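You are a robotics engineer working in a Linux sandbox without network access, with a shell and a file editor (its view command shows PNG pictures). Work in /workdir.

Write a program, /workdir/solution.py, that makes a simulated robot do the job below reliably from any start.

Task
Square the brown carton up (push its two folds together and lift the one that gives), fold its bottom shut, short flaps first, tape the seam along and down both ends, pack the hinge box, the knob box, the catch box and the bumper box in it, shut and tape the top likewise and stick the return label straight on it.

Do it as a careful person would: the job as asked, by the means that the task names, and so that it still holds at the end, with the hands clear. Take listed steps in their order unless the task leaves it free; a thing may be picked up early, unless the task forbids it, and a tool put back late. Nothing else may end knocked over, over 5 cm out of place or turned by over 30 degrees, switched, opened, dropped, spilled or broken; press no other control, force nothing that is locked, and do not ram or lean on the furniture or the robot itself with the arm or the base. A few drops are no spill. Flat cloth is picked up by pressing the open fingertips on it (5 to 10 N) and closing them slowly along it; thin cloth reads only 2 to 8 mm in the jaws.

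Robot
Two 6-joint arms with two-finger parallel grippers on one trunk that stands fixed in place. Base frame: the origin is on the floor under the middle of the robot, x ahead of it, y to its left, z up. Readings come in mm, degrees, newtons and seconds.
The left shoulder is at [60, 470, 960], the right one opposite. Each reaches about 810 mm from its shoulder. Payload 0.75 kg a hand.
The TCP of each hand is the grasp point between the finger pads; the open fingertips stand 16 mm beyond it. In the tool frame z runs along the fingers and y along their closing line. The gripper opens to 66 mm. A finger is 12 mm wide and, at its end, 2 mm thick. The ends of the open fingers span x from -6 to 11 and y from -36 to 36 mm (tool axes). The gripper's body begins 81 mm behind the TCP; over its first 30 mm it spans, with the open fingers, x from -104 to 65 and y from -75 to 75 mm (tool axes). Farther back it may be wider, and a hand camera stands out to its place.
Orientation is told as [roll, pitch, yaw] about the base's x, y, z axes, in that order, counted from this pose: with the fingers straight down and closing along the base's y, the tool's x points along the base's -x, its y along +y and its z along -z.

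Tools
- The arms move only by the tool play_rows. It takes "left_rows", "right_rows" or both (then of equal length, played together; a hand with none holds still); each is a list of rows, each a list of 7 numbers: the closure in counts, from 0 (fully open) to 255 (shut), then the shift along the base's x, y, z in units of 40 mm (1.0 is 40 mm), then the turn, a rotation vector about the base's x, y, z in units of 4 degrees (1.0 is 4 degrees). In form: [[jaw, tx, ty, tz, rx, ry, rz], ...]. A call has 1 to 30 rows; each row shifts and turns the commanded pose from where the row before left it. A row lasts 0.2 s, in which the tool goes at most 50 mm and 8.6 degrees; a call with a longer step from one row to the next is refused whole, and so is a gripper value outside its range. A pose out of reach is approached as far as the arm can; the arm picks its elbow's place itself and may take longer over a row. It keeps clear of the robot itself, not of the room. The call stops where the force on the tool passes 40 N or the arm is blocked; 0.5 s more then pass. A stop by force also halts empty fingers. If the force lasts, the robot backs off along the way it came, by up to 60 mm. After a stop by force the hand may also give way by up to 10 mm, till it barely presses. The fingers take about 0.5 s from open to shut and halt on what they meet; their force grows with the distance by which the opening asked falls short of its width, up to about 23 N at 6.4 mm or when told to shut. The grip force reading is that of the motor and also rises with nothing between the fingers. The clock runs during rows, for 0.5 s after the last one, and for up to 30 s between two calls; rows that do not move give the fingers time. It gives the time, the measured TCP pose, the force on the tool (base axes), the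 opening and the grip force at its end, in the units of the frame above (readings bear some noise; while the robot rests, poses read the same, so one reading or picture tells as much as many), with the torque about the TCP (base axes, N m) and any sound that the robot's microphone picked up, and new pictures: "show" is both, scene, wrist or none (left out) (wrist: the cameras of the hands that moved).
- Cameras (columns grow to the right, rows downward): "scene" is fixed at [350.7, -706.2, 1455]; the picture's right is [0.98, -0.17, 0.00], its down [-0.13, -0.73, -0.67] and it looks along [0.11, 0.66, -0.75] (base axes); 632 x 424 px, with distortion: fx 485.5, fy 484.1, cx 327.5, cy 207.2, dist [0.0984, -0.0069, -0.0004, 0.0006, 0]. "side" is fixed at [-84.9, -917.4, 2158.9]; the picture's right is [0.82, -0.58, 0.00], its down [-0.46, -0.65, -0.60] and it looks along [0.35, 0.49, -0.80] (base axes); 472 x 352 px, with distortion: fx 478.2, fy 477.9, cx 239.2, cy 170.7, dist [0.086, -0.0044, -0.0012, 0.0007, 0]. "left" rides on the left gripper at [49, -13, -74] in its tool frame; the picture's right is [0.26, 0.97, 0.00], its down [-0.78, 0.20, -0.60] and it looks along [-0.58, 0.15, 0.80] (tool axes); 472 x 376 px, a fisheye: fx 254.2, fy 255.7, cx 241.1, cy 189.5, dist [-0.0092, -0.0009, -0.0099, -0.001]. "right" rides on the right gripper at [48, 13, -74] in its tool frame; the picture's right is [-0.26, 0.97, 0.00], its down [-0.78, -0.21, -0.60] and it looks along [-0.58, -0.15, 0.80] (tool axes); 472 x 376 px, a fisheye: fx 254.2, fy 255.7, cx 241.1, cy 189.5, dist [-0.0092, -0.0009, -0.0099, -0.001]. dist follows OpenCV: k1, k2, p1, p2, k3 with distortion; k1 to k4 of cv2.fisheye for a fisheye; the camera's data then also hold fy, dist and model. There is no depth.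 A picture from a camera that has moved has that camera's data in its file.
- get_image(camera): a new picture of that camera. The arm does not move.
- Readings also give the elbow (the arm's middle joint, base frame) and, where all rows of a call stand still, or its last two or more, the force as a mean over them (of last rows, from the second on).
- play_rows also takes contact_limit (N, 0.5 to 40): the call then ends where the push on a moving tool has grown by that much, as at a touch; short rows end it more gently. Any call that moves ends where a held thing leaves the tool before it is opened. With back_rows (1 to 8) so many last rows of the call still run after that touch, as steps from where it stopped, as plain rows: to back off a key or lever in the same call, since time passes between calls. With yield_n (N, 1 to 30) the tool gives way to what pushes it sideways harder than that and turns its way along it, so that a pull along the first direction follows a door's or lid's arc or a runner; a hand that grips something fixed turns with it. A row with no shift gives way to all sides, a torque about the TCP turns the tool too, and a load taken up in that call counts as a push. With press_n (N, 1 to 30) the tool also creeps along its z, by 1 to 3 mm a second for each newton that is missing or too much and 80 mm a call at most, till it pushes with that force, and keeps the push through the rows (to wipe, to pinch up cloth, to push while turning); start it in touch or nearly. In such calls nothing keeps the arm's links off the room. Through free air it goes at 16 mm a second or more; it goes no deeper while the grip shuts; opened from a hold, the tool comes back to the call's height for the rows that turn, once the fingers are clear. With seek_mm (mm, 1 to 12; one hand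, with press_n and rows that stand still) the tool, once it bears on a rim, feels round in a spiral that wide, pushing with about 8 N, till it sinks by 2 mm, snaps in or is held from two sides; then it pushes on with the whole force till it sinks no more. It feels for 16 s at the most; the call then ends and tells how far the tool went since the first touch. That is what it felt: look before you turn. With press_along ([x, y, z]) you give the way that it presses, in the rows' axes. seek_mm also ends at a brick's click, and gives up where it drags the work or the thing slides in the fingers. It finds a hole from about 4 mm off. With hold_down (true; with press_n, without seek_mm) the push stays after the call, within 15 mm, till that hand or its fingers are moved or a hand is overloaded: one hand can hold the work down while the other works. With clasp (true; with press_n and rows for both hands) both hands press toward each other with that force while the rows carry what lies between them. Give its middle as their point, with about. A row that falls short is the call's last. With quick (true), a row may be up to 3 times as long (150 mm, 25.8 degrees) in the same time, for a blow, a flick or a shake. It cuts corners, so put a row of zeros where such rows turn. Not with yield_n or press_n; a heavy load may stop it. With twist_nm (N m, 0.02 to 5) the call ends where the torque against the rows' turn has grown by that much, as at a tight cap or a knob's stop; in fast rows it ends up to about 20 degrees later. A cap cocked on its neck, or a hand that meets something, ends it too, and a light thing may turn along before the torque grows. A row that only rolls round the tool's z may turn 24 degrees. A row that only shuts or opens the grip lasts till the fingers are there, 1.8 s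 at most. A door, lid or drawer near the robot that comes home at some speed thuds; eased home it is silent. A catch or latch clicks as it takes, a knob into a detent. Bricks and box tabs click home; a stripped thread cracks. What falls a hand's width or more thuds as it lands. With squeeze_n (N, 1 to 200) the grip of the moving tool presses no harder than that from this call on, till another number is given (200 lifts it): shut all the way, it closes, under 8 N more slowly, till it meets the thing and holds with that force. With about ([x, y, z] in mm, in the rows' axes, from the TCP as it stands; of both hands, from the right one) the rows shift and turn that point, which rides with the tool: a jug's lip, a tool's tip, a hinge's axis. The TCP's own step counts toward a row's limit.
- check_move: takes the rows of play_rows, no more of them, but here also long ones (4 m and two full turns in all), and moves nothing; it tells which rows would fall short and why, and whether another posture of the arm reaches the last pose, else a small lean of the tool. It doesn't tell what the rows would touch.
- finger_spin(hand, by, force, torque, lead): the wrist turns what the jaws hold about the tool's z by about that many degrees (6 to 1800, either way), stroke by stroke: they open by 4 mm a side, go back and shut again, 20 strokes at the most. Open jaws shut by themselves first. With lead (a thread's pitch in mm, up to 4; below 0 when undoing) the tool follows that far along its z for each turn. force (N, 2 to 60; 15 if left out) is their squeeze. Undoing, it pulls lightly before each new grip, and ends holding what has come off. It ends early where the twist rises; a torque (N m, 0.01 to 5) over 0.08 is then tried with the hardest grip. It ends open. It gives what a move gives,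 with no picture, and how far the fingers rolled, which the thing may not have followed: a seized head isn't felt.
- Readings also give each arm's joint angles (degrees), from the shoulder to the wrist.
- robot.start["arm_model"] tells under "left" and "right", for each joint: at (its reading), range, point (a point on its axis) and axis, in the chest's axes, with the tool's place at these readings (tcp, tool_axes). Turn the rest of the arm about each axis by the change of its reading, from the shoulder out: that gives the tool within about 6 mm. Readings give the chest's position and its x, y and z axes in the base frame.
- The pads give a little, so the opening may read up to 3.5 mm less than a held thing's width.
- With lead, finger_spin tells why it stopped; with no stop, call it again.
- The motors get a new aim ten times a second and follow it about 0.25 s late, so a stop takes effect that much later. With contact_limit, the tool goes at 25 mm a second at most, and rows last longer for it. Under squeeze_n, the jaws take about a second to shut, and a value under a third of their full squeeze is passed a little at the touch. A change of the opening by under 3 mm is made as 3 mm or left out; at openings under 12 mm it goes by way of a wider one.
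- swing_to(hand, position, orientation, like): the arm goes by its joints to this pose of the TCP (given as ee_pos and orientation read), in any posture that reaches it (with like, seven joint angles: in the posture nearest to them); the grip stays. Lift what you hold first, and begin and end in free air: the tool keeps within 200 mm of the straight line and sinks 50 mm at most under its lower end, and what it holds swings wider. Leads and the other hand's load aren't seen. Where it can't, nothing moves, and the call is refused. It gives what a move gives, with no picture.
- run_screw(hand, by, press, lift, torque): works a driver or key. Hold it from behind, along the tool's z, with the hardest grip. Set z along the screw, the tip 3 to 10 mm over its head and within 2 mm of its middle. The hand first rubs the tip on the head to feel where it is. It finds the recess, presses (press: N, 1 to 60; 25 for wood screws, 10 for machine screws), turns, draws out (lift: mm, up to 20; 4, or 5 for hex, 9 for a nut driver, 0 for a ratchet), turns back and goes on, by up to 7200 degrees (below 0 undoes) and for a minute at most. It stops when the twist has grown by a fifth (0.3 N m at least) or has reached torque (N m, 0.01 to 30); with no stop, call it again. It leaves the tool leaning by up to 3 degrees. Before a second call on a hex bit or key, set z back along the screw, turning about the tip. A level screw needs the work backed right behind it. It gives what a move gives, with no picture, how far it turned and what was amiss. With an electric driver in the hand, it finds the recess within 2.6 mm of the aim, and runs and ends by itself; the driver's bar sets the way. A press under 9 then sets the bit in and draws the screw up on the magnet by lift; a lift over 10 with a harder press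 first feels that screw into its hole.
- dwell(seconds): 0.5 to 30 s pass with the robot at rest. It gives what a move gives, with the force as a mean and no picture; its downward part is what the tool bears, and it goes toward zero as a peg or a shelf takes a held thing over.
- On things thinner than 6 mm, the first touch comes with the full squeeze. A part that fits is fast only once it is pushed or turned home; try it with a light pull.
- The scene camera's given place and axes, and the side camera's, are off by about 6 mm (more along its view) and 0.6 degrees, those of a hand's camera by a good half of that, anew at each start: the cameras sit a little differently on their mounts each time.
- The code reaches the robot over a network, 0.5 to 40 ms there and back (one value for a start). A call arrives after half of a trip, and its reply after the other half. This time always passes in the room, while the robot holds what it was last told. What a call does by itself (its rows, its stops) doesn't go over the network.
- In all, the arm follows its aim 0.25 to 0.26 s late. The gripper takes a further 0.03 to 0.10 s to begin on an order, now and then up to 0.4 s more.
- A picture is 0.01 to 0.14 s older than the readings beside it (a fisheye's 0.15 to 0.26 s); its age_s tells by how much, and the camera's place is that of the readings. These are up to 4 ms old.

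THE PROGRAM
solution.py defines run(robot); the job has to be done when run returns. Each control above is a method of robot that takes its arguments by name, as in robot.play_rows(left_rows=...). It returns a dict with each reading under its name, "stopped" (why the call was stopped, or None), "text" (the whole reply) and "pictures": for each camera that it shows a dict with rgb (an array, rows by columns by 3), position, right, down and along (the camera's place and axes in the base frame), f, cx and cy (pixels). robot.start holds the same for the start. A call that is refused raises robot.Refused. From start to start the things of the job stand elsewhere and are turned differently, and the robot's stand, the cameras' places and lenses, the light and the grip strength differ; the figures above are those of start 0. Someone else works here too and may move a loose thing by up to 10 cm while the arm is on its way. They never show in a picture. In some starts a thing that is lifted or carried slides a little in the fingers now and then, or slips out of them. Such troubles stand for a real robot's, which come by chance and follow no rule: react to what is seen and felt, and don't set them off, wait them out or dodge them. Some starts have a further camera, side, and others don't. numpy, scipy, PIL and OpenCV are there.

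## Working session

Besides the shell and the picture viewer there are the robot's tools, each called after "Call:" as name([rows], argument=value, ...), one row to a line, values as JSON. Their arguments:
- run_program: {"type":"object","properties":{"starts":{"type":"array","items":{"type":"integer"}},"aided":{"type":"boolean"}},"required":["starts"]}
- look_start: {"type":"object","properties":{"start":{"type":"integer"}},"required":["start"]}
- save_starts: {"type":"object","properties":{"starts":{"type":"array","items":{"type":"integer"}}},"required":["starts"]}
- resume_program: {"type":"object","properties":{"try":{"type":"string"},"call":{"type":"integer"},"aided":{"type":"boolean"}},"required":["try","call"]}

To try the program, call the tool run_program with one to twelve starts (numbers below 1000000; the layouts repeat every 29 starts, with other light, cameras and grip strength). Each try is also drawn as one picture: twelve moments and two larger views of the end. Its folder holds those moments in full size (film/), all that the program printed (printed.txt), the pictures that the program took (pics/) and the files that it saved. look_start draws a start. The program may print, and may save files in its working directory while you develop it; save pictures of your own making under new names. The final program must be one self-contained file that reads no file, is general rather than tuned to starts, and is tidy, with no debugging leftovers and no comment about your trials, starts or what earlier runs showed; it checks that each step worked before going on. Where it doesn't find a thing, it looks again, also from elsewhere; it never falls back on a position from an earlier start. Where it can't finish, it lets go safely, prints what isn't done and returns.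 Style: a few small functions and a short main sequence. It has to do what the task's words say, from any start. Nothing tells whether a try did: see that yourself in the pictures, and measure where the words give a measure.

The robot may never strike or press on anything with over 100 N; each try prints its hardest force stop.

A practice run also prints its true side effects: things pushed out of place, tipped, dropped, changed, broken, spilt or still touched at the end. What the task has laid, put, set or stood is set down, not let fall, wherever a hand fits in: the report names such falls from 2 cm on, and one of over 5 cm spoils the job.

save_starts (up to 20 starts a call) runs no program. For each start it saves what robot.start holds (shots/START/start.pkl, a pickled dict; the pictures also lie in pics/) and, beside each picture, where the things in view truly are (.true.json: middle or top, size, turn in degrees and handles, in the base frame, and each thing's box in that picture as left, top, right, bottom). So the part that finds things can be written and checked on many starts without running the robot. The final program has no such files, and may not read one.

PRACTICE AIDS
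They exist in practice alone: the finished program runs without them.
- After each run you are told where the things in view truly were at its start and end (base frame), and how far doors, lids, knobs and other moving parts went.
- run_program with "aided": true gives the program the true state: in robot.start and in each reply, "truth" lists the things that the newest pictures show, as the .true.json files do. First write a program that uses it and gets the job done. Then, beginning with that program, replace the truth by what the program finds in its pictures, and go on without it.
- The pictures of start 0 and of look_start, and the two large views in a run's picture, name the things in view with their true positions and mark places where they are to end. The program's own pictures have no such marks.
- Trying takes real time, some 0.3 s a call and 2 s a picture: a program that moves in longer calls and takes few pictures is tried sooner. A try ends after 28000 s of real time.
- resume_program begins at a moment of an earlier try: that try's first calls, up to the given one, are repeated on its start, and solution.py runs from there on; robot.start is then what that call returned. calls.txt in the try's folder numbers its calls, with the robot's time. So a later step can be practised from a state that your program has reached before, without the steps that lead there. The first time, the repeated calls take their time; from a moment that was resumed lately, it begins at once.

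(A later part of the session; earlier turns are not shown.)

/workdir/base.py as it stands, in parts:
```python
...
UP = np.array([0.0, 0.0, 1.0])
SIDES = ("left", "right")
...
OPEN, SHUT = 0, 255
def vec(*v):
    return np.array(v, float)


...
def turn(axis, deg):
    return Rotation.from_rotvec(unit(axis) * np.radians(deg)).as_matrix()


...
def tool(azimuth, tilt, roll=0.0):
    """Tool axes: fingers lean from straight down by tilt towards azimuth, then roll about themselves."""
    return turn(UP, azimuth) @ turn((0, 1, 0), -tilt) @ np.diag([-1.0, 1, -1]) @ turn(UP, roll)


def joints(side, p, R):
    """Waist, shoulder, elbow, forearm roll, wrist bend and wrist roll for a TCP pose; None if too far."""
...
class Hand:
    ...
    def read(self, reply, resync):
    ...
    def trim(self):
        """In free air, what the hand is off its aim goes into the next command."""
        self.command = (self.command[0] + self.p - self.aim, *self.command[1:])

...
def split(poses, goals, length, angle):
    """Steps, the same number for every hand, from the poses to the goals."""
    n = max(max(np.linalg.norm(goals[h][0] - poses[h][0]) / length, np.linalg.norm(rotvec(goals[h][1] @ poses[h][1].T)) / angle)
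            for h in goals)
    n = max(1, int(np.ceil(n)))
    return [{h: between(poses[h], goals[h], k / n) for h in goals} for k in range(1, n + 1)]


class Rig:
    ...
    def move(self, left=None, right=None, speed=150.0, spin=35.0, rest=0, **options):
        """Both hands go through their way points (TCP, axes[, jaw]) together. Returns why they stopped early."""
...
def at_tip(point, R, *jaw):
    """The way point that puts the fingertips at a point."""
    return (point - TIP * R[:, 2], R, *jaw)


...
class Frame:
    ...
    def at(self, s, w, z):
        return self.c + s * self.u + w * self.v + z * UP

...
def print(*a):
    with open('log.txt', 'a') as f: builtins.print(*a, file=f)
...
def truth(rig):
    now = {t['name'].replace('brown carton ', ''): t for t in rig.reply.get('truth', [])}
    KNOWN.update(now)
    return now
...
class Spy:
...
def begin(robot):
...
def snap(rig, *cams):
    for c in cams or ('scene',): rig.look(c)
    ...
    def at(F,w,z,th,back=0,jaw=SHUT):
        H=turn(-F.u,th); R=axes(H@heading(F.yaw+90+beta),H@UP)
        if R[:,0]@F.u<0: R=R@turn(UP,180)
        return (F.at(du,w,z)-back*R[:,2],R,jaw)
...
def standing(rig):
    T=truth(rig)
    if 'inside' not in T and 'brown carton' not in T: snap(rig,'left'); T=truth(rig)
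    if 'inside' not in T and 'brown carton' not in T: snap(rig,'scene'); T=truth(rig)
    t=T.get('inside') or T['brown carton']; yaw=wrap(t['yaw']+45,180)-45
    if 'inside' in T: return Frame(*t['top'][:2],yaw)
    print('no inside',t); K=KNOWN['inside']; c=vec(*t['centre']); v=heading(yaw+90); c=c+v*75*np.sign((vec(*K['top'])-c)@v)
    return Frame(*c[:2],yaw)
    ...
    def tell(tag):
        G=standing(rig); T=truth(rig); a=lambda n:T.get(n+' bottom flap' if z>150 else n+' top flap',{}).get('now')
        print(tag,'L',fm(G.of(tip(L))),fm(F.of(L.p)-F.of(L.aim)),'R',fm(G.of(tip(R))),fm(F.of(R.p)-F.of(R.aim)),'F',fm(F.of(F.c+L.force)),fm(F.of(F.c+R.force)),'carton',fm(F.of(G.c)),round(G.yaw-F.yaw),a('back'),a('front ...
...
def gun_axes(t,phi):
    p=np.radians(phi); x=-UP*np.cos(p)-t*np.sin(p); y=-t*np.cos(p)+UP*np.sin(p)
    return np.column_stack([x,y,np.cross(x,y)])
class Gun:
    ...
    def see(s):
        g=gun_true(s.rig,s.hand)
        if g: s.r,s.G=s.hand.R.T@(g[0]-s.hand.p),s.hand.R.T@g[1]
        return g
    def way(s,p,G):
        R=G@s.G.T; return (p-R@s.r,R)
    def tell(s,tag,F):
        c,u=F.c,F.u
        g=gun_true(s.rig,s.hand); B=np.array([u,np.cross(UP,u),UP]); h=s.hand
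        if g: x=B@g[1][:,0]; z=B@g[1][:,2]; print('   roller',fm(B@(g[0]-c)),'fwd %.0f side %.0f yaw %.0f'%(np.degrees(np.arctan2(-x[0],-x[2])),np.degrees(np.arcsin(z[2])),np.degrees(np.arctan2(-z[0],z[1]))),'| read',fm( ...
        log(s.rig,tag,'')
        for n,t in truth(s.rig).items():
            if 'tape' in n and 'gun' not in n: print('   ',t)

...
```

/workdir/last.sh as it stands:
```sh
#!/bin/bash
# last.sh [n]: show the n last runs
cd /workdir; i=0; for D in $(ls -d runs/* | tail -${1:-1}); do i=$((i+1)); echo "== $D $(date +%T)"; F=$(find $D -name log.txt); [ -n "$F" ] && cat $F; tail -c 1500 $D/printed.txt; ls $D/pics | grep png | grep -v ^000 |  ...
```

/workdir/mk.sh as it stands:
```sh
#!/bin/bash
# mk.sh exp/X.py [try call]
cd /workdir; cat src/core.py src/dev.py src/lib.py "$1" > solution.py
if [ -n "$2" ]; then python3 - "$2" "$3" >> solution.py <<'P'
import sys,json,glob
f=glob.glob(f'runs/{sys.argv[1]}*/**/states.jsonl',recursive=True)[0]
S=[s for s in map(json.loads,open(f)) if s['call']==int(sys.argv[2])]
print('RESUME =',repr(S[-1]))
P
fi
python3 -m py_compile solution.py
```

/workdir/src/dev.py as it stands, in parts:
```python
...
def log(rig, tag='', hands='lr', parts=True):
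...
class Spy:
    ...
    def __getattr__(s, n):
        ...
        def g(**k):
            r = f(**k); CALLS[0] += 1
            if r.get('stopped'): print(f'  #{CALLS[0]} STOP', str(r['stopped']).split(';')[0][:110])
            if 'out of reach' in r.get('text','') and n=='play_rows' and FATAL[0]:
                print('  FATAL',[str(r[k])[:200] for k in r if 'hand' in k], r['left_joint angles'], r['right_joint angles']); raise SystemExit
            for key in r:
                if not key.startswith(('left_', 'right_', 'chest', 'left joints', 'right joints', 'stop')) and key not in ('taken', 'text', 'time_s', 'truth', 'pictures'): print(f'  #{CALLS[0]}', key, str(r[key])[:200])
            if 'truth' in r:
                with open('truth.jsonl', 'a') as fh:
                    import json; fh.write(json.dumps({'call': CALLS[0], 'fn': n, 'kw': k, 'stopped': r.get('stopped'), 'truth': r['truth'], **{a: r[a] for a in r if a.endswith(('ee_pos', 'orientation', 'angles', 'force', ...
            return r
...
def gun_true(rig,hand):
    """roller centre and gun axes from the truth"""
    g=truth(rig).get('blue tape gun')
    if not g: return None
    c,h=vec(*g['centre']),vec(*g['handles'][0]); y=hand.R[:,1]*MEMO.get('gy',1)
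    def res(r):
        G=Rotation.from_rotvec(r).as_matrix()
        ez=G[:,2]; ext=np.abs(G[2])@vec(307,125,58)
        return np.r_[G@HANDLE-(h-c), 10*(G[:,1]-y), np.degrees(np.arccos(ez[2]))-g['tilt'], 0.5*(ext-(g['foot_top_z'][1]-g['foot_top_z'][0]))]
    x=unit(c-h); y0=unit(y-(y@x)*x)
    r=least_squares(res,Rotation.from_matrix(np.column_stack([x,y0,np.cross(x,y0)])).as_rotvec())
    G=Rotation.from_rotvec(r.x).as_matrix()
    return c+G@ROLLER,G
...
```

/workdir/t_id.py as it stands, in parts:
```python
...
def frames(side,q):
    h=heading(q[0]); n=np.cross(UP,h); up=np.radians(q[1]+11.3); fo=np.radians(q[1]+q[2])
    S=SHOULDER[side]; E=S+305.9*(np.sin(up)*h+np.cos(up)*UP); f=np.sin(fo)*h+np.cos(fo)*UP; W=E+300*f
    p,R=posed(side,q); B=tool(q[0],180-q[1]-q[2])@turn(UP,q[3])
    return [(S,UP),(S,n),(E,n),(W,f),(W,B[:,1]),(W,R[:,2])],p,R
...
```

View /workdir/v/a.png

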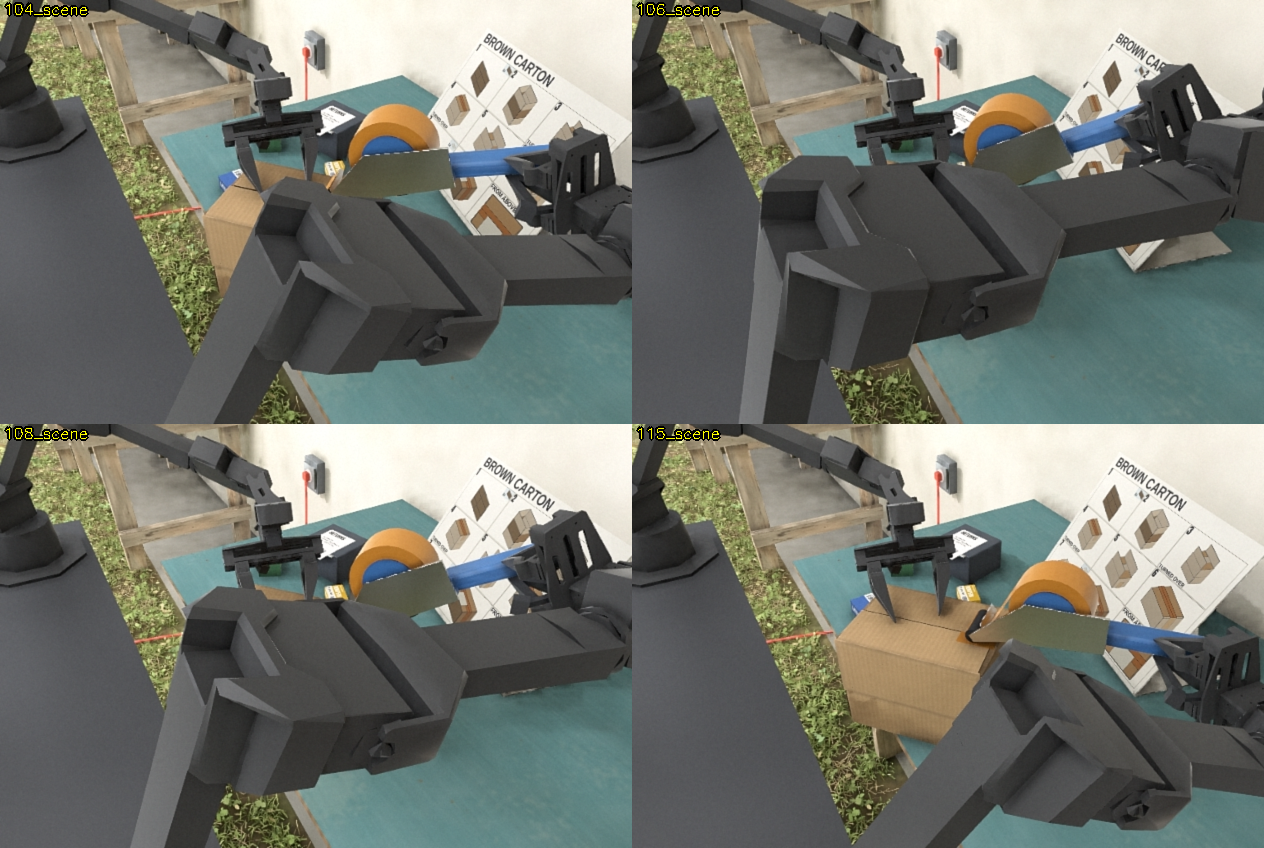

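```bash
cd /workdir && python3 -c "
import cv2,numpy as np
a=cv2.imread('P/115_scene.png')[120:260,290:500]; a=cv2.resize(a,None,fx=4,fy=4,interpolation=cv2.INTER_CUBIC)
b=cv2.imread('runs/042_start6/film/11_171s.png'); print(b.shape)
b=cv2.resize(b,None,fx=560/b.shape[0],fy=560/b.shape[0])
cv2.imwrite('v/a.png',np.hstack([a,b]))"; ls v | head -50
```

```text
(400, 640, 3)
a.png
b.png
c.png
m.png
```

View /workdir/v/a.png

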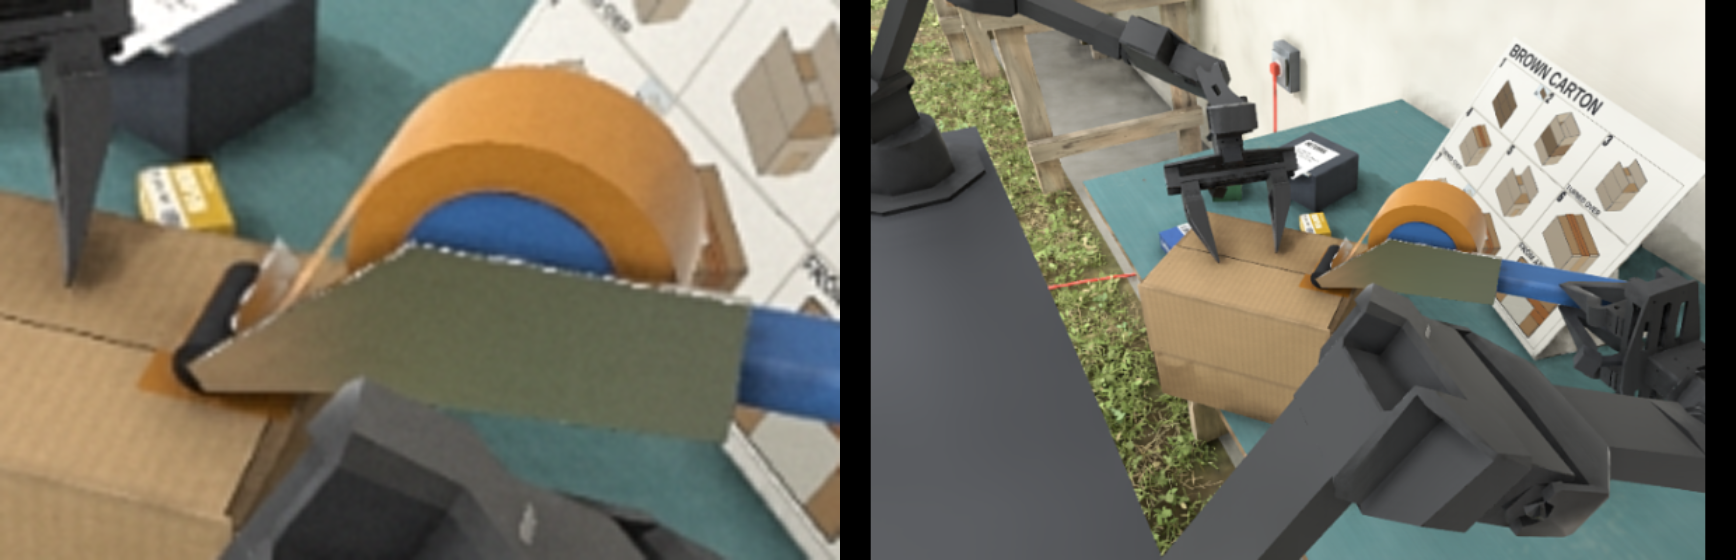

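```bash
cd /workdir && cat > exp/g4.py <<'E'
def run(robot):
    rig=begin(robot); L,R=rig.left,rig.right
    F=standing(rig); Z=179
    snap(rig,'left'); gun=Gun(rig,R); gun.tell('hang',F)
    P=lambda s,z,phi,w=0: gun.way(F.at(s,w,Z+z),gun_axes(F.u,phi))
    rig.move(right=[P(-160,30,0,-150),P(60,50,30,-190),P(70,50,70)],speed=120,spin=25,show='scene'); R.trim(); gun.see(); gun.tell('hover',F)
    rig.move(right=[P(50,35,78)],speed=60,show='scene'); R.trim(); gun.see()
    for s,z,phi in ((50,-2,78),(50,-8,78),(50,-14,78),(50,-8,72),(50,-8,66),(50,-8,60)):
        rig.move(right=[P(s,z,phi)],speed=40); gun.tell('press %d'%phi,F)
        if 'rip' in str(rig.reply.get('heard')): break
    for s,z,phi in ((70,-2,60),(90,-2,60),(110,-2,60),(122,-2,60),(128,-10,60),(112,-22,60),(100,-35,60),(100,-55,60),(100,-70,60),(104,-70,48),(108,-70,36),(112,-70,28)):
        rig.move(right=[P(s,z,phi)],speed=40); gun.tell('go %d %d'%(s,z),F)
    rig.move(right=[P(160,-60,28),P(170,30,10,-60),P(100,30,0,-330)],speed=120,show='scene'); gun.tell('off',F)
E
./mk.sh exp/g4.py 040 74
```

```text
(no output)
```

Call:
resume_program(try="040_start6", call=74, aided=true)

```text
start 6: the program ran to its end; ended at 180 s after 19 calls; force stops 0; side effects: return carton back bottom is still touched; return carton front bottom is still touched; return gun is still touched; picture: runs/043_start6/film.png
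truly, at the start (base frame, mm): brown carton middle [493.0, -78.0, 742.0], turned -79.0 degrees; hinge box middle [391.0, 192.0, 755.0], turned 93.0 degrees; brown carton inside top [450.0, -86.0, 818.0], turned -79.0 degrees; knob box middle [530.0, 343.0, 760.0], turned -116.0 degrees; catch box middle [477.0, 127.0, 754.0], turned 36.0 degrees; bumper box middle [597.0, 144.0, 752.0], turned -108.0 degrees; return label middle [637.0, 261.0, 815.0], turned -75.0 degrees; brown carton front bottom flap middle [406.0, -94.0, 742.0], turned to 0.0 degrees (shut 90.0, open 0.0); brown carton left bottom flap middle [404.0, -59.0, 748.0], turned to 0.0 degrees (shut 90.0, open 0.0); brown carton back bottom flap middle [434.0, -242.0, 751.0], turned to 0.0 degrees (shut 90.0, open 0.0); label feeder middle [663.0, 268.0, 777.0], turned -75.0 degrees; brown carton right bottom flap middle [444.0, -275.0, 744.0], turned to -0.0 degrees (shut 90.0, open 0.0); brown carton left wall middle [487.0, -43.0, 748.0], turned to 2.0 degrees (shut 90.0, open 0.0); brown carton back wall middle [521.0, -225.0, 751.0], turned to 178.0 degrees (shut 90.0, open 0.0); brown carton right wall middle [528.0, -260.0, 744.0], turned to 2.0 degrees (shut 90.0, open 0.0); brown carton left top flap middle [570.0, -28.0, 748.0], turned to 0.0 degrees (shut 90.0, open 0.0)
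truly, at the end (base frame, mm): brown carton middle [318.0, -123.0, 866.0], turned -49.0 degrees; hinge box middle [391.0, 192.0, 755.0], turned 93.0 degrees; brown carton inside top [375.0, -72.0, 911.0], turned -49.0 degrees; knob box middle [530.0, 343.0, 760.0], turned -116.0 degrees; catch box middle [477.0, 127.0, 754.0], turned 36.0 degrees; bumper box middle [597.0, 144.0, 752.0], turned -108.0 degrees; return label middle [637.0, 261.0, 815.0], turned -75.0 degrees; brown carton back bottom flap middle [409.0, -52.0, 917.0], turned to 90.4 degrees (shut 90.0, open 0.0); brown carton front bottom flap middle [346.0, -98.0, 917.0], turned to 90.4 degrees (shut 90.0, open 0.0); brown carton left bottom flap middle [328.0, -20.0, 910.0], turned to 94.9 degrees (shut 90.0, open 0.0); brown carton right bottom flap middle [427.0, -129.0, 910.0], turned to 94.1 degrees (shut 90.0, open 0.0); brown carton back wall middle [437.0, -27.0, 866.0], turned to 92.6 degrees (shut 90.0, open 0.0); brown carton left wall middle [304.0, 9.0, 866.0], turned to 87.4 degrees (shut 90.0, open 0.0); brown carton right wall middle [451.0, -159.0, 866.0], turned to 87.4 degrees (shut 90.0, open 0.0); blue tape gun middle [183.0, -342.0, 1075.0], turned -141.0 degrees; brown carton back top flap middle [437.0, -27.0, 778.0], turned to 1.2 degrees (shut 90.0, open 0.0)
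truly, parts that move: brown carton front bottom flap turns from 90 (shut) to 0 (open) degrees: 0 at the start, 0 to 90.4 on the way, 90.4 at the end; brown carton left bottom flap turns from 90 (shut) to 0 (open) degrees: 0 at the start, 0 to 94.9 on the way, 94.9 at the end; brown carton back bottom flap turns from 90 (shut) to 0 (open) degrees: 0 at the start, 0 to 90.4 on the way, 90.4 at the end; brown carton right bottom flap turns from 90 (shut) to 0 (open) degrees: -0 at the start, -0 to 94.1 on the way, 94.1 at the end; brown carton left wall turns from 90 (shut) to 0 (open) degrees: 2 at the start, 2 to 87.4 on the way, 87.4 at the end; brown carton back wall turns from 90 (shut) to 0 (open) degrees: 178 at the start, 92.6 to 178 on the way, 92.6 at the end; brown carton right wall turns from 90 (shut) to 0 (open) degrees: 2 at the start, 2 to 87.4 on the way, 87.4 at the end; brown carton left top flap turns from 90 (shut) to 0 (open) degrees: 0 at the start, 0 to 0 on the way, 0 at the end
```

```bash
cd /workdir && ./last.sh | cut -c1-170 | sed 's/Kbf.*carton/ c/'
```

```text
== runs/043_start6 20:24:17
   roller -136,-32,137 fwd -3 side -7 yaw -2 | read -136,-32,137 aim -139,-28,147 F 4,-5,-6
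[hang] #75  c:328,-136,866 y-49 t90 inside:386,-86,911 y-49
   roller 88,14,244 fwd 69 side 2 yaw -3 | read 88,14,244 aim 82,14,266 F -5,-4,-4
[hover] #77  c:328,-136,866 y-49 t90 inside:386,-86,911 y-49
   roller 34,-8,224 fwd 93 side -7 yaw 2 | read 49,-0,186 aim 50,0,177 F 1,0,2
[press 78] #79  c:328,-136,866 y-49 t90 inside:386,-86,911 y-49
  #80 heard rip
   roller 35,-7,219 fwd 93 side -6 yaw 1 | read 48,0,183 aim 50,0,171 F 0,-0,2
[press 78] #80  c:328,-136,866 y-49 t90 inside:386,-86,911 y-49
  #81 heard rip
   roller 63,1,190 fwd 63 side -1 yaw -0 | read 67,0,187 aim 70,0,177 F 1,1,-4
[go 70 -2] #81  c:328,-136,866 y-49 t90 inside:386,-86,911 y-49
  #82 heard rip
   roller 83,1,190 fwd 63 side -1 yaw -0 | read 88,2,187 aim 90,0,177 F -4,-4,-0
[go 90 -2] #82  c:328,-136,866 y-49 t90 inside:386,-86,911 y-49
   roller 104,-0,189 fwd 63 side -0 yaw 0 | read 107,1,187 aim 110,0,177 F -5,-4,-1
[go 110 -2] #83  c:328,-136,866 y-49 t90 inside:386,-86,911 y-49
   roller 115,2,190 fwd 63 side -0 yaw -0 | read 118,2,188 aim 122,0,177 F -5,-4,-0
[go 122 -2] #84  c:328,-136,866 y-49 t90 inside:386,-86,911 y-49
   roller 136,-2,161 fwd 59 side 0 yaw -0 | read 135,-2,165 aim 128,0,169 F -5,-5,-5
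[go 128 -10] #85  c:328,-136,866 y-49 t90 inside:386,-86,911 y-49
   roller 131,-5,137 fwd 57 side 0 yaw 0 | read 125,-7,145 aim 112,0,157 F 8,5,-5
[go 112 -22] #86  c:328,-136,866 y-49 t90 inside:386,-86,911 y-49
   roller 129,-1,116 fwd 54 side 0 yaw -1 | read 118,-6,129 aim 100,0,144 F 9,5,-5
[go 100 -35] #87  c:328,-136,866 y-49 t90 inside:386,-86,911 y-49
   roller 129,1,100 fwd 54 side 0 yaw -2 | read 117,-7,113 aim 100,0,124 F 3,0,-2
[go 100 -55] #88  c:328,-136,866 y-49 t90 inside:386,-86,911 y-49
   roller 130,3,85 fwd 54 side 0 yaw -2 | read 116,-6,98 aim 100,0,109 F 3,-0,-1
[go 100 -70] #89  c:328,-136,866 y-49 t90 inside:386,-86,911 y-49
   roller 135,5,88 fwd 43 side 0 yaw -3 | read 120,-3,102 aim 104,0,109 F 8,5,-5
[go 104 -70] #90  c:328,-136,866 y-49 t90 inside:386,-86,911 y-49
   roller 155,2,92 fwd 30 side 0 yaw -4 | read 137,-2,107 aim 108,0,109 F 9,5,-1
[go 108 -70] #91  c:328,-136,866 y-49 t90 inside:386,-86,911 y-49
   roller 150,0,94 fwd 24 side 0 yaw -3 | read 131,-2,110 aim 112,-0,109 F 7,6,-1
[go 112 -70] #92  c:318,-123,866 y-49 t90 inside:375,-72,911 y-49
  FATAL ["row 22 (row 22: the arm can't take that pose from this posture; short by 14.0 mm and 1.0 degrees)"] [48.1, 41.4, 0.0, 63.2, 46.2, 56.6, -77.4] [32.8, -62.3, 0.0
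100_scene 101_left 102_scene 103_scene 104_scene 121_scene 
```

```bash
cd /workdir && cat t_id.py t_id2.py | head -90; python3 t_id2.py 2>&1 | tail -30; head -c 900 runs/043_start6/truth.jsonl
```

```text
import json,glob
exec(open('src/core.py').read())
np.set_printoptions(precision=2,suppress=True,linewidth=200)
def frames(side,q):
    h=heading(q[0]); n=np.cross(UP,h); up=np.radians(q[1]+11.3); fo=np.radians(q[1]+q[2])
    S=SHOULDER[side]; E=S+305.9*(np.sin(up)*h+np.cos(up)*UP); f=np.sin(fo)*h+np.cos(fo)*UP; W=E+300*f
    p,R=posed(side,q); B=tool(q[0],180-q[1]-q[2])@turn(UP,q[3])
    return [(S,UP),(S,n),(E,n),(W,f),(W,B[:,1]),(W,R[:,2])],p,R
def grav(side,q):
    F,p,R=frames(side,q); S,E,W=F[1][0],F[2][0],F[3][0]
    ms=[(1,0.8,(S+E)/2+0.2*(E-S)),(2,0.75,(E+W)/2),(4,0.9,W+R@vec(-8,0,75))]
    return np.array([sum(m*9.81e-3*np.cross(c-o,-UP)@a for k,m,c in ms if k>=min(j,4) or j<=k) if j else 0 for j,(o,a) in enumerate(F)])
def data(run):
    out={'left':[],'right':[]}; prev={}
    for l in open(run+'/id.jsonl'):
        d=json.loads(l); s=d['side']; q=joints(s,vec(*d['p']),np.array(d['R'])); qc=joints(s,vec(*d['aim']),np.array(d['aim_R']))
        if s in prev and d['tag'] in('near','back'): out[s].append((q,np.sign(qc-prev[s]),q-qc,grav(s,q),vec(*d['F']),vec(*d['T'])))
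        if d['tag']=='dwell' and 0: print('dwell',q-pq)
        prev[s]=qc; pq=q
    return out
if __name__=='__main__':
  for run in sorted(glob.glob('runs/014*')):
    for s,D in data(run).items():
        Q,S,E,G,F,T=map(np.array,zip(*D)); print(run,s,len(D))
        for j in range(6):
            A=np.c_[np.ones(len(D)),G[:,j],-S[:,j],-S[:,j]*np.abs(G[:,j])]
            if j==0:A=A[:,[0,2]]
            x=np.linalg.lstsq(A,E[:,j],rcond=None)[0]; print('  j',j,'b,bg,d,dg',x,'res',(E[:,j]-A@x).std().round(3),'raw',E[:,j].std().round(2),'G',G[:,j].mean().round(2),G[:,j].std().round(2))
import json,glob
exec(open('t_id.py').read().split("if __name__")[0])
for run in sorted(glob.glob('runs/014*')):
    for side in SIDES:
        D=[json.loads(l) for l in open(run+'/id.jsonl')]; D=[d for d in D if d['side']==side]
        A=np.array([joints(side,vec(*d['p']),np.array(d['R'])) for d in D]); B=np.array([d['q'] for d in D])[:,[0,1,3,4,5,6]]
        E=wrap(A-B); print(run,side,'mean',E.mean(0),'std',E.std(0))
D=[json.loads(l) for l in open('runs/014_start14/id.jsonl')]
prev={}
for d in D:
    s=d['side']; q=joints(s,vec(*d['p']),np.array(d['R'])); qc=joints(s,vec(*d['aim']),np.array(d['aim_R']))
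    if s=='left' and s in prev: print(d['tag'][:4].ljust(4),q.round(0),np.sign(qc-prev[s]).astype(int),q-qc)
    prev[s]=qc
near [-47.  34.  56.   3.  85.  -9.] [-1  1 -1  1 -1 -1] [ 0.1   0.5   0.65 -0.23  0.5   0.29]
back [-45.  33.  59.  -2.  89.  -5.] [ 1 -1  1 -1  1  1] [-0.28  1.81  0.36  0.28 -0.46 -0.37]
dwel [-45.  33.  59.  -2.  89.  -5.] [0 0 0 0 0 0] [-0.23  1.73  0.46  0.17 -0.39 -0.32]
far  [-52.  15.  84.  12.  66.  53.] [-1 -1  1  1 -1  1] [ 0.08  1.8   0.01 -0.32  0.28 -0.2 ]
near [-54.  16.  87.  17.  61.  58.] [-1  1  1  1 -1  1] [ 0.18  0.02  0.23 -0.39  0.34 -0.08]
back [-52.  15.  84.  13.  66.  54.] [ 1 -1 -1 -1  1 -1] [-0.09  1.71  0.87  0.39 -0.06  0.37]
far  [-52.  43.  48.   7.  77.  67.] [-1  1 -1 -1  1  1] [ 0.04  0.47  1.03  0.16 -0.31 -0.26]
near [-49.  46.  50.   2.  73.  72.] [ 1  1  1 -1 -1  1] [-0.18  0.36 -0.02  0.35  0.19 -0.47]
back [-51.  45.  48.   7.  77.  68.] [-1 -1 -1  1  1 -1] [ 0.25  2.01  1.3  -0.53 -0.28  0.52]
far  [-35.  37.  72. -37.  63.  71.] [ 1 -1  1 -1 -1  1] [ 0.1   2.17 -0.23  0.65  0.24 -0.23]
near [-38.  38.  75. -33.  58.  66.] [-1  1  1  1 -1 -1] [-0.19  0.45  0.03  0.24 -0.05 -0.03]
back [-35.  37.  73. -38.  63.  71.] [ 1 -1 -1 -1  1  1] [-0.12  2.01  0.93  0.38 -0.25  0.06]
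far  [-58.  44.  64.  -2.  64. -38.] [-1  1 -1  1  1 -1] [ 0.03  0.68  0.33 -0.2   0.17  0.23]
near [-55.  47.  62.   3.  68. -43.] [ 1  1 -1  1  1 -1] [-0.05  0.32  1.22 -0.39 -0.6   0.34]
back [-58.  46.  64.  -1.  64. -39.] [-1 -1  1 -1 -1  1] [-0.02  2.11  0.35  0.38  0.   -0.3 ]
dwel [-58.  46.  64.  -2.  64. -39.] [0 0 0 0 0 0] [-0.02  2.05  0.36  0.09  0.01  0.12]
far  [-58.  13.  98.  23.  45.  33.] [ 1 -1  1  1 -1  1] [-0.1   1.87 -0.47 -0.65  0.6   0.31]
near [-61.  15.  96.  28.  50.  38.] [-1  1 -1  1  1  1] [ 0.04  0.45  0.52 -0.51 -0.01 -0.12]
back [-58.  13.  98.  23.  45.  33.] [ 1 -1  1 -1 -1 -1] [-0.13  1.91 -0.38  0.03  0.5   0.37]
far  [-51.  43.  62.   7.  63. -24.] [ 1  1 -1 -1  1 -1] [ 0.07  0.18  1.36 -0.03 -0.38  0.46]
near [-54.  47.  59.   2.  68. -29.] [-1  1 -1 -1  1 -1] [ 0.09  0.36  0.99  0.19 -0.33  0.5 ]
back [-51.  46.  61.   7.  63. -25.] [ 1 -1  1  1 -1  1] [ 0.    2.5  -0.11 -0.5   0.13 -0.03]
far  [-59.  45.  43.   5.  99. -63.] [-1  1 -1 -1  1 -1] [ 0.16  1.85  0.93  0.12 -0.32  0.59]
near [-62.  47.  41.   0.  94. -59.] [-1  1 -1 -1 -1  1] [ 0.1   0.19  1.37  0.22 -0.01 -0.2 ]
back [-59.  45.  44.   5.  98. -63.] [ 1 -1  1  1  1 -1] [-0.26  1.38  1.37 -0.16 -0.71  0.14]
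far  [-52.  37.  53.  -1.  98.  37.] [ 1 -1  1 -1 -1  1] [-0.07  2.21  0.1   0.16 -0.39 -0.38]
near [-49.  33.  51.  -6.  94.  42.] [ 1 -1 -1 -1 -1  1] [-0.05  1.71  1.57  0.17 -0.02 -0.16]
back [-52.  34.  54.  -1.  98.  38.] [-1  1  1  1  1 -1] [ 0.08 -0.34  1.26 -0.1  -0.88  0.25]
dwel [-52.  34.  54.  -1.  98.  38.] [0 0 0 0 0 0] [ 0.07 -0.32  1.43 -0.06 -0.85  0.23]
swin [-12. -21. 120.   2.  72. -12.] [ 1 -1  1  1 -1 -1] [-0.09  1.04 -0.25 -0.11  0.41  0.31]
{"call": 75, "fn": "get_image", "kw": {"camera": "left"}, "stopped": null, "truth": [{"name": "brown carton", "centre": [328.0, -136.0, 866.0], "size": [220.0, 101.0, 4.0], "yaw": -49.0, "tilt": 90, "foot_top_z": [816.0, 917.0]}, {"name": "hinge box", "centre": [391.0, 192.0, 755.0], "size": [92.0, 50.0, 30.0], "yaw": 93.0, "tilt": 0, "foot_top_z": [740.0, 770.0]}, {"name": "brown carton inside", "top": [386.0, -86.0, 911.0], "size": [208.0, 138.0], "yaw": -49.0}, {"name": "knob box", "centre": [530.0, 343.0, 760.0], "size": [78.0, 52.0, 40.0], "yaw": -116.0, "tilt": 0, "foot_top_z": [740.0, 780.0]}, {"name": "catch box", "centre": [477.0, 127.0, 754.0], "size": [70.0, 44.0, 28.0], "yaw": 36.0, "tilt": 0, "foot_top_z": [740.0, 768.0]}, {"name": "bumper box", "centre": [597.0, 144.0, 752.0], "size": [60.0, 40.0, 24.0], "yaw": -108.0, "tilt": 0, "foot_top_z": [740.0, 764.0]}, {"name": "ret
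```

```bash
cd /workdir && cat > t_k.py <<'E'
import json,glob
exec(open('t_id.py').read().split("if __name__")[0])
def pose(d,s): return vec(*d[s+'_ee_pos']),Rotation.from_euler('xyz',d[s+'_orientation'],degrees=True).as_matrix()@tool(0,0)
out={'left':[],'right':[]}
for run in sorted(glob.glob('runs/0[234]*_start6')):
    try: D=[json.loads(l) for l in open(run+'/truth.jsonl')]
    except: continue
    for s in SIDES:
        prev=None
        for d in D:
            if s+'_ee_pos' not in d: continue
            p,R=pose(d,s); q=joints(s,p,R)
            if q is None or d['stopped']: prev=None; continue
            Fr,_,_=frames(s,q); f,m=vec(*d[s+'_contact_force']),vec(*d[s+'_ft_torque'])
            tau=np.array([a@(m+np.cross((p-o)/1000,f)) for o,a in Fr])
            rows=d['kw'].get(s+'_rows')
            if prev is not None and rows and d['fn']=='play_rows':
                p0,R0,q0,t0=prev; pc,Rc=p0.copy(),R0.copy()
                for r in rows: pc=pc+40*vec(*r[1:4]); Rc=Rotation.from_rotvec(4*vec(*r[4:]),degrees=True).as_matrix()@Rc
                qc=joints(s,pc,Rc)
                if qc is not None and np.abs(qc-q0).max()<8: out[s].append((q-qc,tau-t0,q))
            prev=(p,R,q,tau)
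for s in SIDES:
    E,T,Q=map(np.array,zip(*out[s])); print(s,len(E))
    for j in range(6):
        k=(E[:,j]@T[:,j])/(T[:,j]@T[:,j]); print(j,'deg/Nm',k.round(2),'res',(E[:,j]-k*T[:,j]).std().round(2),'raw',E[:,j].std().round(2),'tau',T[:,j].std().round(2))
D=[json.loads(l) for l in open('runs/043_start6/truth.jsonl')]
for d in D:
    if 'right_ee_pos' not in d: continue
    p,R=pose(d,'right'); q=joints('right',p,R); Fr,_,_=frames('right',q); f,m=vec(*d['right_contact_force']),vec(*d['right_ft_torque'])
    print(d['call'],q.round(0),np.array([a@(m+np.cross((p-o)/1000,f)) for o,a in Fr]))
E
python3 t_k.py
```

```text
left 49
0 deg/Nm 0.49 res 0.63 raw 0.94 tau 1.43
1 deg/Nm 0.47 res 0.5 raw 0.92 tau 1.63
2 deg/Nm 0.04 res 0.32 raw 0.32 tau 1.07
3 deg/Nm 0.47 res 0.27 raw 0.32 tau 0.35
4 deg/Nm 0.12 res 0.25 raw 0.28 tau 0.94
5 deg/Nm 3.92 res 0.37 raw 0.44 tau 0.06
right 112
0 deg/Nm 0.28 res 0.38 raw 0.47 tau 0.97
1 deg/Nm 0.38 res 0.55 raw 0.76 tau 1.4
2 deg/Nm 0.21 res 0.3 raw 0.4 tau 1.25
3 deg/Nm 0.55 res 0.4 raw 0.47 tau 0.47
4 deg/Nm 0.1 res 0.3 raw 0.31 tau 0.99
5 deg/Nm 4.79 res 0.44 raw 0.92 tau 0.17
76 [ -6.   3.  97.  71.  75. -39.] [ 0.39  1.05  2.18 -1.78  0.56 -0.4 ]
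77 [ -5.  22.  82.  79.  78. -34.] [ 1.5   0.85  1.89 -1.67  0.88 -0.43]
78 [ -4.  27.  89.  82.  79. -40.] [-0.38  0.66  0.13 -0.77 -0.6  -0.34]
79 [ -4.  30.  91.  84.  79. -42.] [-0.15 -0.68 -0.53  0.5   0.32  0.18]
80 [ -4.  31.  92.  85.  79. -43.] [-0.27 -0.77 -0.3   0.65  0.4   0.36]
81 [ -1.  19.  88.  73.  73. -39.] [-0.25  2.26  1.35 -0.3  -0.02  0.29]
82 [ -3.  21.  85.  72.  74. -38.] [ 1.24 -0.29  1.14  0.01  1.15  0.24]
83 [ -5.  24.  81.  72.  76. -38.] [ 1.48  0.11  1.5  -0.13  1.27  0.21]
84 [ -6.  26.  78.  71.  78. -37.] [ 1.48 -0.36  1.19  0.01  1.32  0.27]
85 [ -7.  27.  78.  70.  78. -41.] [ 1.2   1.4   2.16 -1.5   0.84 -0.34]
86 [ -6.  26.  82.  71.  76. -44.] [-2.35  2.63 -0.55 -1.03 -2.28 -0.53]
87 [ -5.  25.  86.  72.  73. -48.] [-3.09  2.65 -0.85 -1.11 -2.68 -0.63]
88 [ -5.  26.  88.  73.  73. -51.] [-1.22  0.37 -0.43 -0.94 -0.94 -0.61]
89 [ -5.  28.  89.  74.  72. -53.] [-1.24 -0.14 -0.66 -0.76 -0.8  -0.59]
90 [ -1.  18.  94.  68.  64. -52.] [-2.64  2.79 -0.36 -0.8  -2.14 -0.36]
91 [  4.   8.  97.  60.  55. -51.] [-3.52  0.94 -1.77 -0.56 -2.25 -0.43]
92 [ 10.   3.  99.  53.  49. -46.] [-2.56  1.23 -1.31 -0.43 -1.79 -0.21]
```

```bash
cd /workdir && ls runs/043_start6/film; python3 -c "
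import cv2,glob,numpy as np
fs=sorted(glob.glob('runs/043_start6/film/*'))[6:]
ims=[cv2.resize(cv2.imread(f)[60:330,150:550],None,fx=1.3,fy=1.3) for f in fs]
cv2.imwrite('v/a.png',np.vstack([np.hstack(ims[:3]),np.hstack(ims[3:6])]))
a=cv2.imread('runs/043_start6/film.png'); print(a.shape); cv2.imwrite('v/b.png',a[a.shape[0]*11//20:])"
```

```text
00_141s.png
01_146s.png
02_146s.png
03_153s.png
04_154s.png
05_156s.png
06_156s.png
07_166s.png
08_175s.png
09_180s.png
10_180s.png
11_180s.png
(1000, 1280, 3)
```

View /workdir/v/b.png

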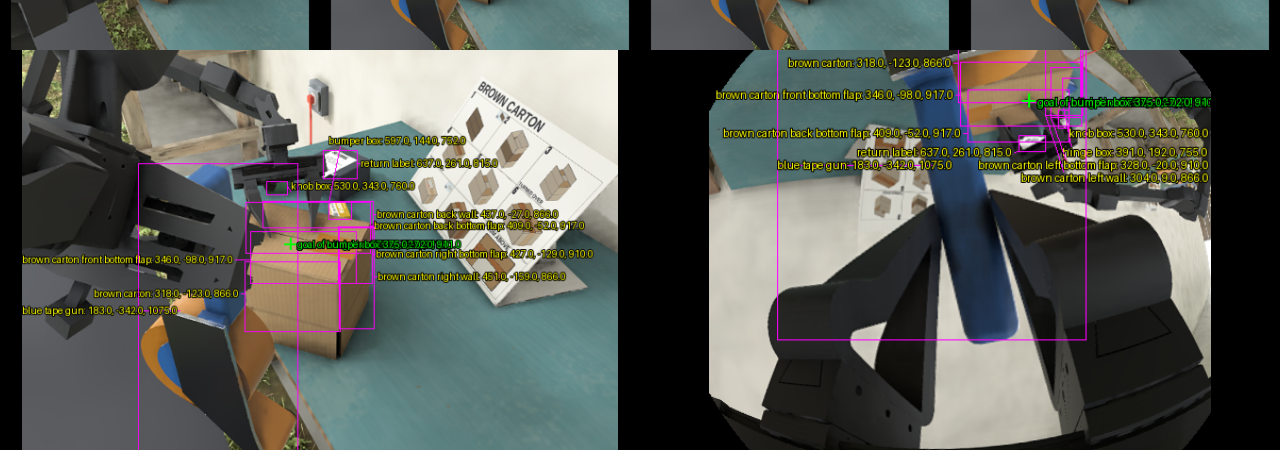

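```bash
cd /workdir && python3 -c "
import cv2,glob,numpy as np
fs=['runs/043_start6/film/08_175s.png','runs/043_start6/film/11_180s.png']
ims=[cv2.resize(cv2.imread(f)[110:330,200:480],None,fx=2.5,fy=2.5,interpolation=cv2.INTER_CUBIC) for f in fs]
cv2.imwrite('v/a.png',np.hstack(ims))"; grep -n "heard" runs/04[23]_start6/log.txt; python3 - <<'E'
import json
for l in open('/workdir/runs/043_start6/truth.jsonl'):
    d=json.loads(l)
    g=[t for t in d['truth'] if 'gun' in t['name']]
    if d['call'] in (78,79,80,81): print(d['call'],g,d.get('right_gripper_width'))
E
```

```text
runs/042_start6/log.txt:8:  #81 heard rip
runs/042_start6/log.txt:17:  #85 heard snap, rip
runs/042_start6/log.txt:22:  #87 heard rip
runs/043_start6/log.txt:7:  #80 heard rip
runs/043_start6/log.txt:10:  #81 heard rip
runs/043_start6/log.txt:13:  #82 heard rip
78 [{'name': 'blue tape gun', 'centre': [501.0, -220.0, 1032.0], 'size': [307.0, 125.0, 58.0], 'yaw': 132.0, 'tilt': 90, 'foot_top_z': [933.0, 1131.0], 'handles': [[564.0, -291.0, 1039.0]]}] 21.7
79 [{'name': 'blue tape gun', 'centre': [503.0, -220.0, 1006.0], 'size': [307.0, 125.0, 58.0], 'yaw': 131.0, 'tilt': 91, 'foot_top_z': [916.0, 1095.0], 'handles': [[565.0, -292.0, 1006.0]]}] 21.7
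80 [{'name': 'blue tape gun', 'centre': [504.0, -221.0, 1002.0], 'size': [307.0, 125.0, 58.0], 'yaw': 131.0, 'tilt': 91, 'foot_top_z': [916.0, 1088.0], 'handles': [[566.0, -293.0, 999.0]]}] 21.7
81 [{'name': 'blue tape gun', 'centre': [496.0, -211.0, 1039.0], 'size': [307.0, 125.0, 58.0], 'yaw': 132.0, 'tilt': 91, 'foot_top_z': [914.0, 1164.0], 'handles': [[556.0, -280.0, 1065.0]]}] 21.7
```

View /workdir/v/a.png

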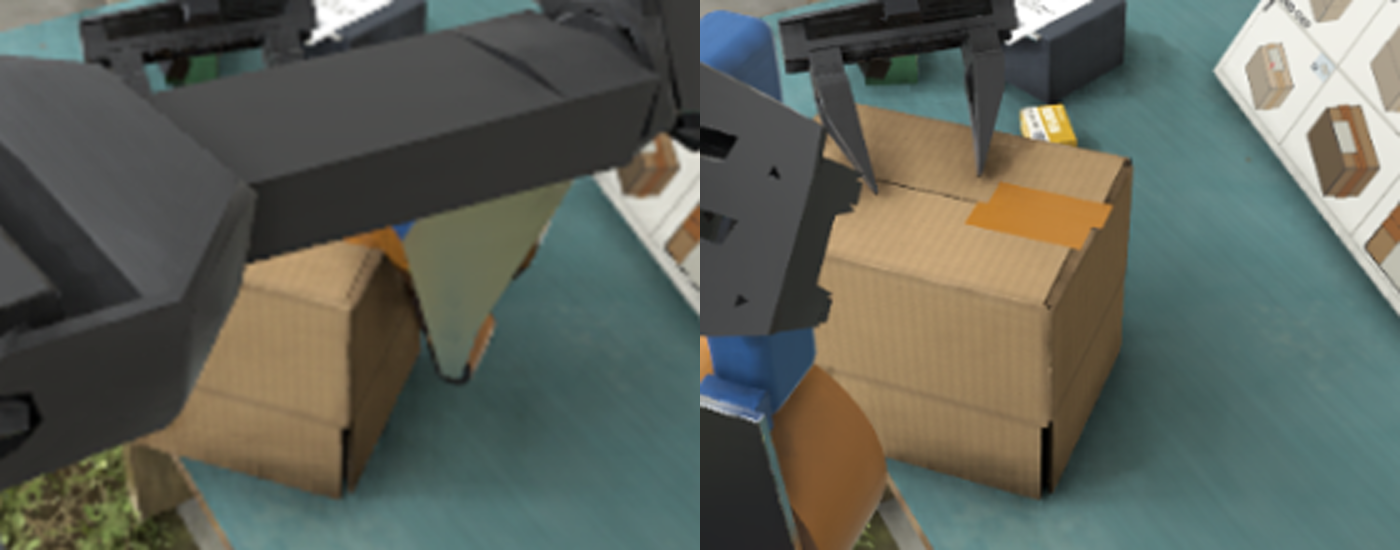

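```bash
cd /workdir && python3 - <<'E'
import re
s=open('src/dev.py').read()
a=s.index("            if 'out of reach' in r.get"); b=s.index("            for key in r:"); c=s.index("            if 'truth' in r:")
s=s[:a]+s[b:c]+s[a:b]+s[c:]
s=s.replace("r=least_squares(res,Rotation.from_matrix(np.column_stack([x,y0,np.cross(x,y0)])).as_rotvec())","G0=np.column_stack([x,y0,np.cross(x,y0)])@turn(UP,-10.6); r=least_squares(res,Rotation.from_matrix(G0).as_rotvec())")
open('src/dev.py','w').write(s)
E
cat > exp/g5.py <<'E'
def run(robot):
    rig=begin(robot); L,R=rig.left,rig.right
    F=standing(rig); Z=179
    snap(rig,'left'); gun=Gun(rig,R); gun.tell('hang',F)
    P=lambda s,z,phi,w=0: gun.way(F.at(s,w,Z+z),gun_axes(F.u,phi))
    A=lambda s,w,z,jaw,az=58: at_tip(F.at(s,w,Z+z),tool(F.yaw-az,45),jaw)
    rig.move(left=[A(-15,0,6,OPEN),A(15,0,6,OPEN),A(15,0,-22,OPEN)],speed=60); log(rig,'hold','l')
    rig.move(right=[P(-140,-50,-10)],speed=60); gun.tell('near',F)
    for s,z,phi in ((-95,-50,-10),(-80,-50,-10),(-65,-50,-10),(-65,-30,-10),(-65,-10,-10),(-70,4,-5),(-75,12,0),(-75,-4,5),(-60,-4,10)):
        rig.move(right=[P(s,z,phi)],speed=40); gun.tell('go %d %d'%(s,z),F)
    rig.move(left=[A(15,0,15,OPEN),A(0,55,20,SHUT),A(0,55,-22,SHUT)],speed=70); log(rig,'aside','l')
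    rig.move(right=[P(10,-4,25),P(100,-4,60)],speed=60,show='scene'); gun.tell('along',F)
    for s,z,phi in ((122,-4,68),(130,-10,72),(90,-16,75),(70,-20,75),(55,-25,75),(55,-45,75),(65,-45,55),(80,-45,40),(90,-45,30)):
        rig.move(right=[P(s,z,phi)],speed=40); gun.tell('go %d %d'%(s,z),F)
    rig.move(right=[P(160,-40,28),P(190,30,10,-30),P(280,30,0,-130)],speed=120,show='scene'); gun.tell('off',F)
    rig.move(left=at_tip(F.at(-190,30,Z+60),tool(F.yaw-15,40),OPEN),show='both')
E
./mk.sh exp/g5.py 040 74
```

```text
(no output)
```

Call:
resume_program(try="040_start6", call=74, aided=true)

```text
start 6: the program ran to its end; ended at 191 s after 26 calls; force stops 0; side effects: return gun is still touched; picture: runs/044_start6/film.png
truly, at the start (base frame, mm): brown carton middle [493.0, -78.0, 742.0], turned -79.0 degrees; hinge box middle [391.0, 192.0, 755.0], turned 93.0 degrees; brown carton inside top [450.0, -86.0, 818.0], turned -79.0 degrees; knob box middle [530.0, 343.0, 760.0], turned -116.0 degrees; catch box middle [477.0, 127.0, 754.0], turned 36.0 degrees; bumper box middle [597.0, 144.0, 752.0], turned -108.0 degrees; return label middle [637.0, 261.0, 815.0], turned -75.0 degrees; brown carton front bottom flap middle [406.0, -94.0, 742.0], turned to 0.0 degrees (shut 90.0, open 0.0); brown carton left bottom flap middle [404.0, -59.0, 748.0], turned to 0.0 degrees (shut 90.0, open 0.0); brown carton back bottom flap middle [434.0, -242.0, 751.0], turned to 0.0 degrees (shut 90.0, open 0.0); label feeder middle [663.0, 268.0, 777.0], turned -75.0 degrees; brown carton right bottom flap middle [444.0, -275.0, 744.0], turned to -0.0 degrees (shut 90.0, open 0.0); brown carton left wall middle [487.0, -43.0, 748.0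], turned to 2.0 degrees (shut 90.0, open 0.0); brown carton back wall middle [521.0, -225.0, 751.0], turned to 178.0 degrees (shut 90.0, open 0.0); brown carton right wall middle [528.0, -260.0, 744.0], turned to 2.0 degrees (shut 90.0, open 0.0); brown carton left top flap middle [570.0, -28.0, 748.0], turned to 0.0 degrees (shut 90.0, open 0.0)
truly, at the end (base frame, mm): brown carton middle [599.0, -266.0, 866.0], turned 8.0 degrees; hinge box middle [391.0, 192.0, 755.0], turned 93.0 degrees; brown carton inside top [589.0, -190.0, 911.0], turned 8.0 degrees; knob box middle [530.0, 343.0, 760.0], turned -116.0 degrees; catch box middle [477.0, 127.0, 754.0], turned 36.0 degrees; bumper box middle [597.0, 144.0, 752.0], turned -108.0 degrees; return label middle [637.0, 261.0, 815.0], turned -75.0 degrees; blue tape gun middle [418.0, -343.0, 1088.0], turned -151.0 degrees; brown carton front bottom flap middle [595.0, -236.0, 940.0], turned to 53.3 degrees (shut 90.0, open 0.0); brown carton left bottom flap middle [519.0, -201.0, 910.0], turned to 94.5 degrees (shut 90.0, open 0.0); brown carton left wall middle [482.0, -204.0, 866.0], turned to 87.4 degrees (shut 90.0, open 0.0); brown carton back bottom flap middle [590.0, -143.0, 941.0], turned to 51.6 degrees (shut 90.0, open 0.0); brown carton back wall middle [586.0, -113.0, 866.0], turned to 92.6 degrees (shut 90.0, open 0.0); brown carton left top flap middle [482.0, -204.0, 782.0], turned to -0.0 degrees (shut 90.0, open 0.0); brown carton right bottom flap middle [665.0, -178.0, 911.0], turned to 93.8 degrees (shut 90.0, open 0.0); brown carton back top flap middle [586.0, -114.0, 778.0], turned to 1.1 degrees (shut 90.0, open 0.0)
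truly, parts that move: brown carton front bottom flap turns from 90 (shut) to 0 (open) degrees: 0 at the start, 0 to 90.4 on the way, 53.3 at the end; brown carton left bottom flap turns from 90 (shut) to 0 (open) degrees: 0 at the start, 0 to 94.9 on the way, 94.5 at the end; brown carton back bottom flap turns from 90 (shut) to 0 (open) degrees: 0 at the start, 0 to 90.4 on the way, 51.6 at the end; brown carton right bottom flap turns from 90 (shut) to 0 (open) degrees: -0 at the start, -0 to 94.1 on the way, 93.8 at the end; brown carton left wall turns from 90 (shut) to 0 (open) degrees: 2 at the start, 2 to 92.4 on the way, 87.4 at the end; brown carton back wall turns from 90 (shut) to 0 (open) degrees: 178 at the start, 87.6 to 178 on the way, 92.6 at the end; brown carton right wall turns from 90 (shut) to 0 (open) degrees: 2 at the start, 2 to 87.4 on the way, 87.4 at the end; brown carton left top flap turns from 90 (shut) to 0 (open) degrees: 0 at the start, 0 to 0 on the way, -0 at the end
```

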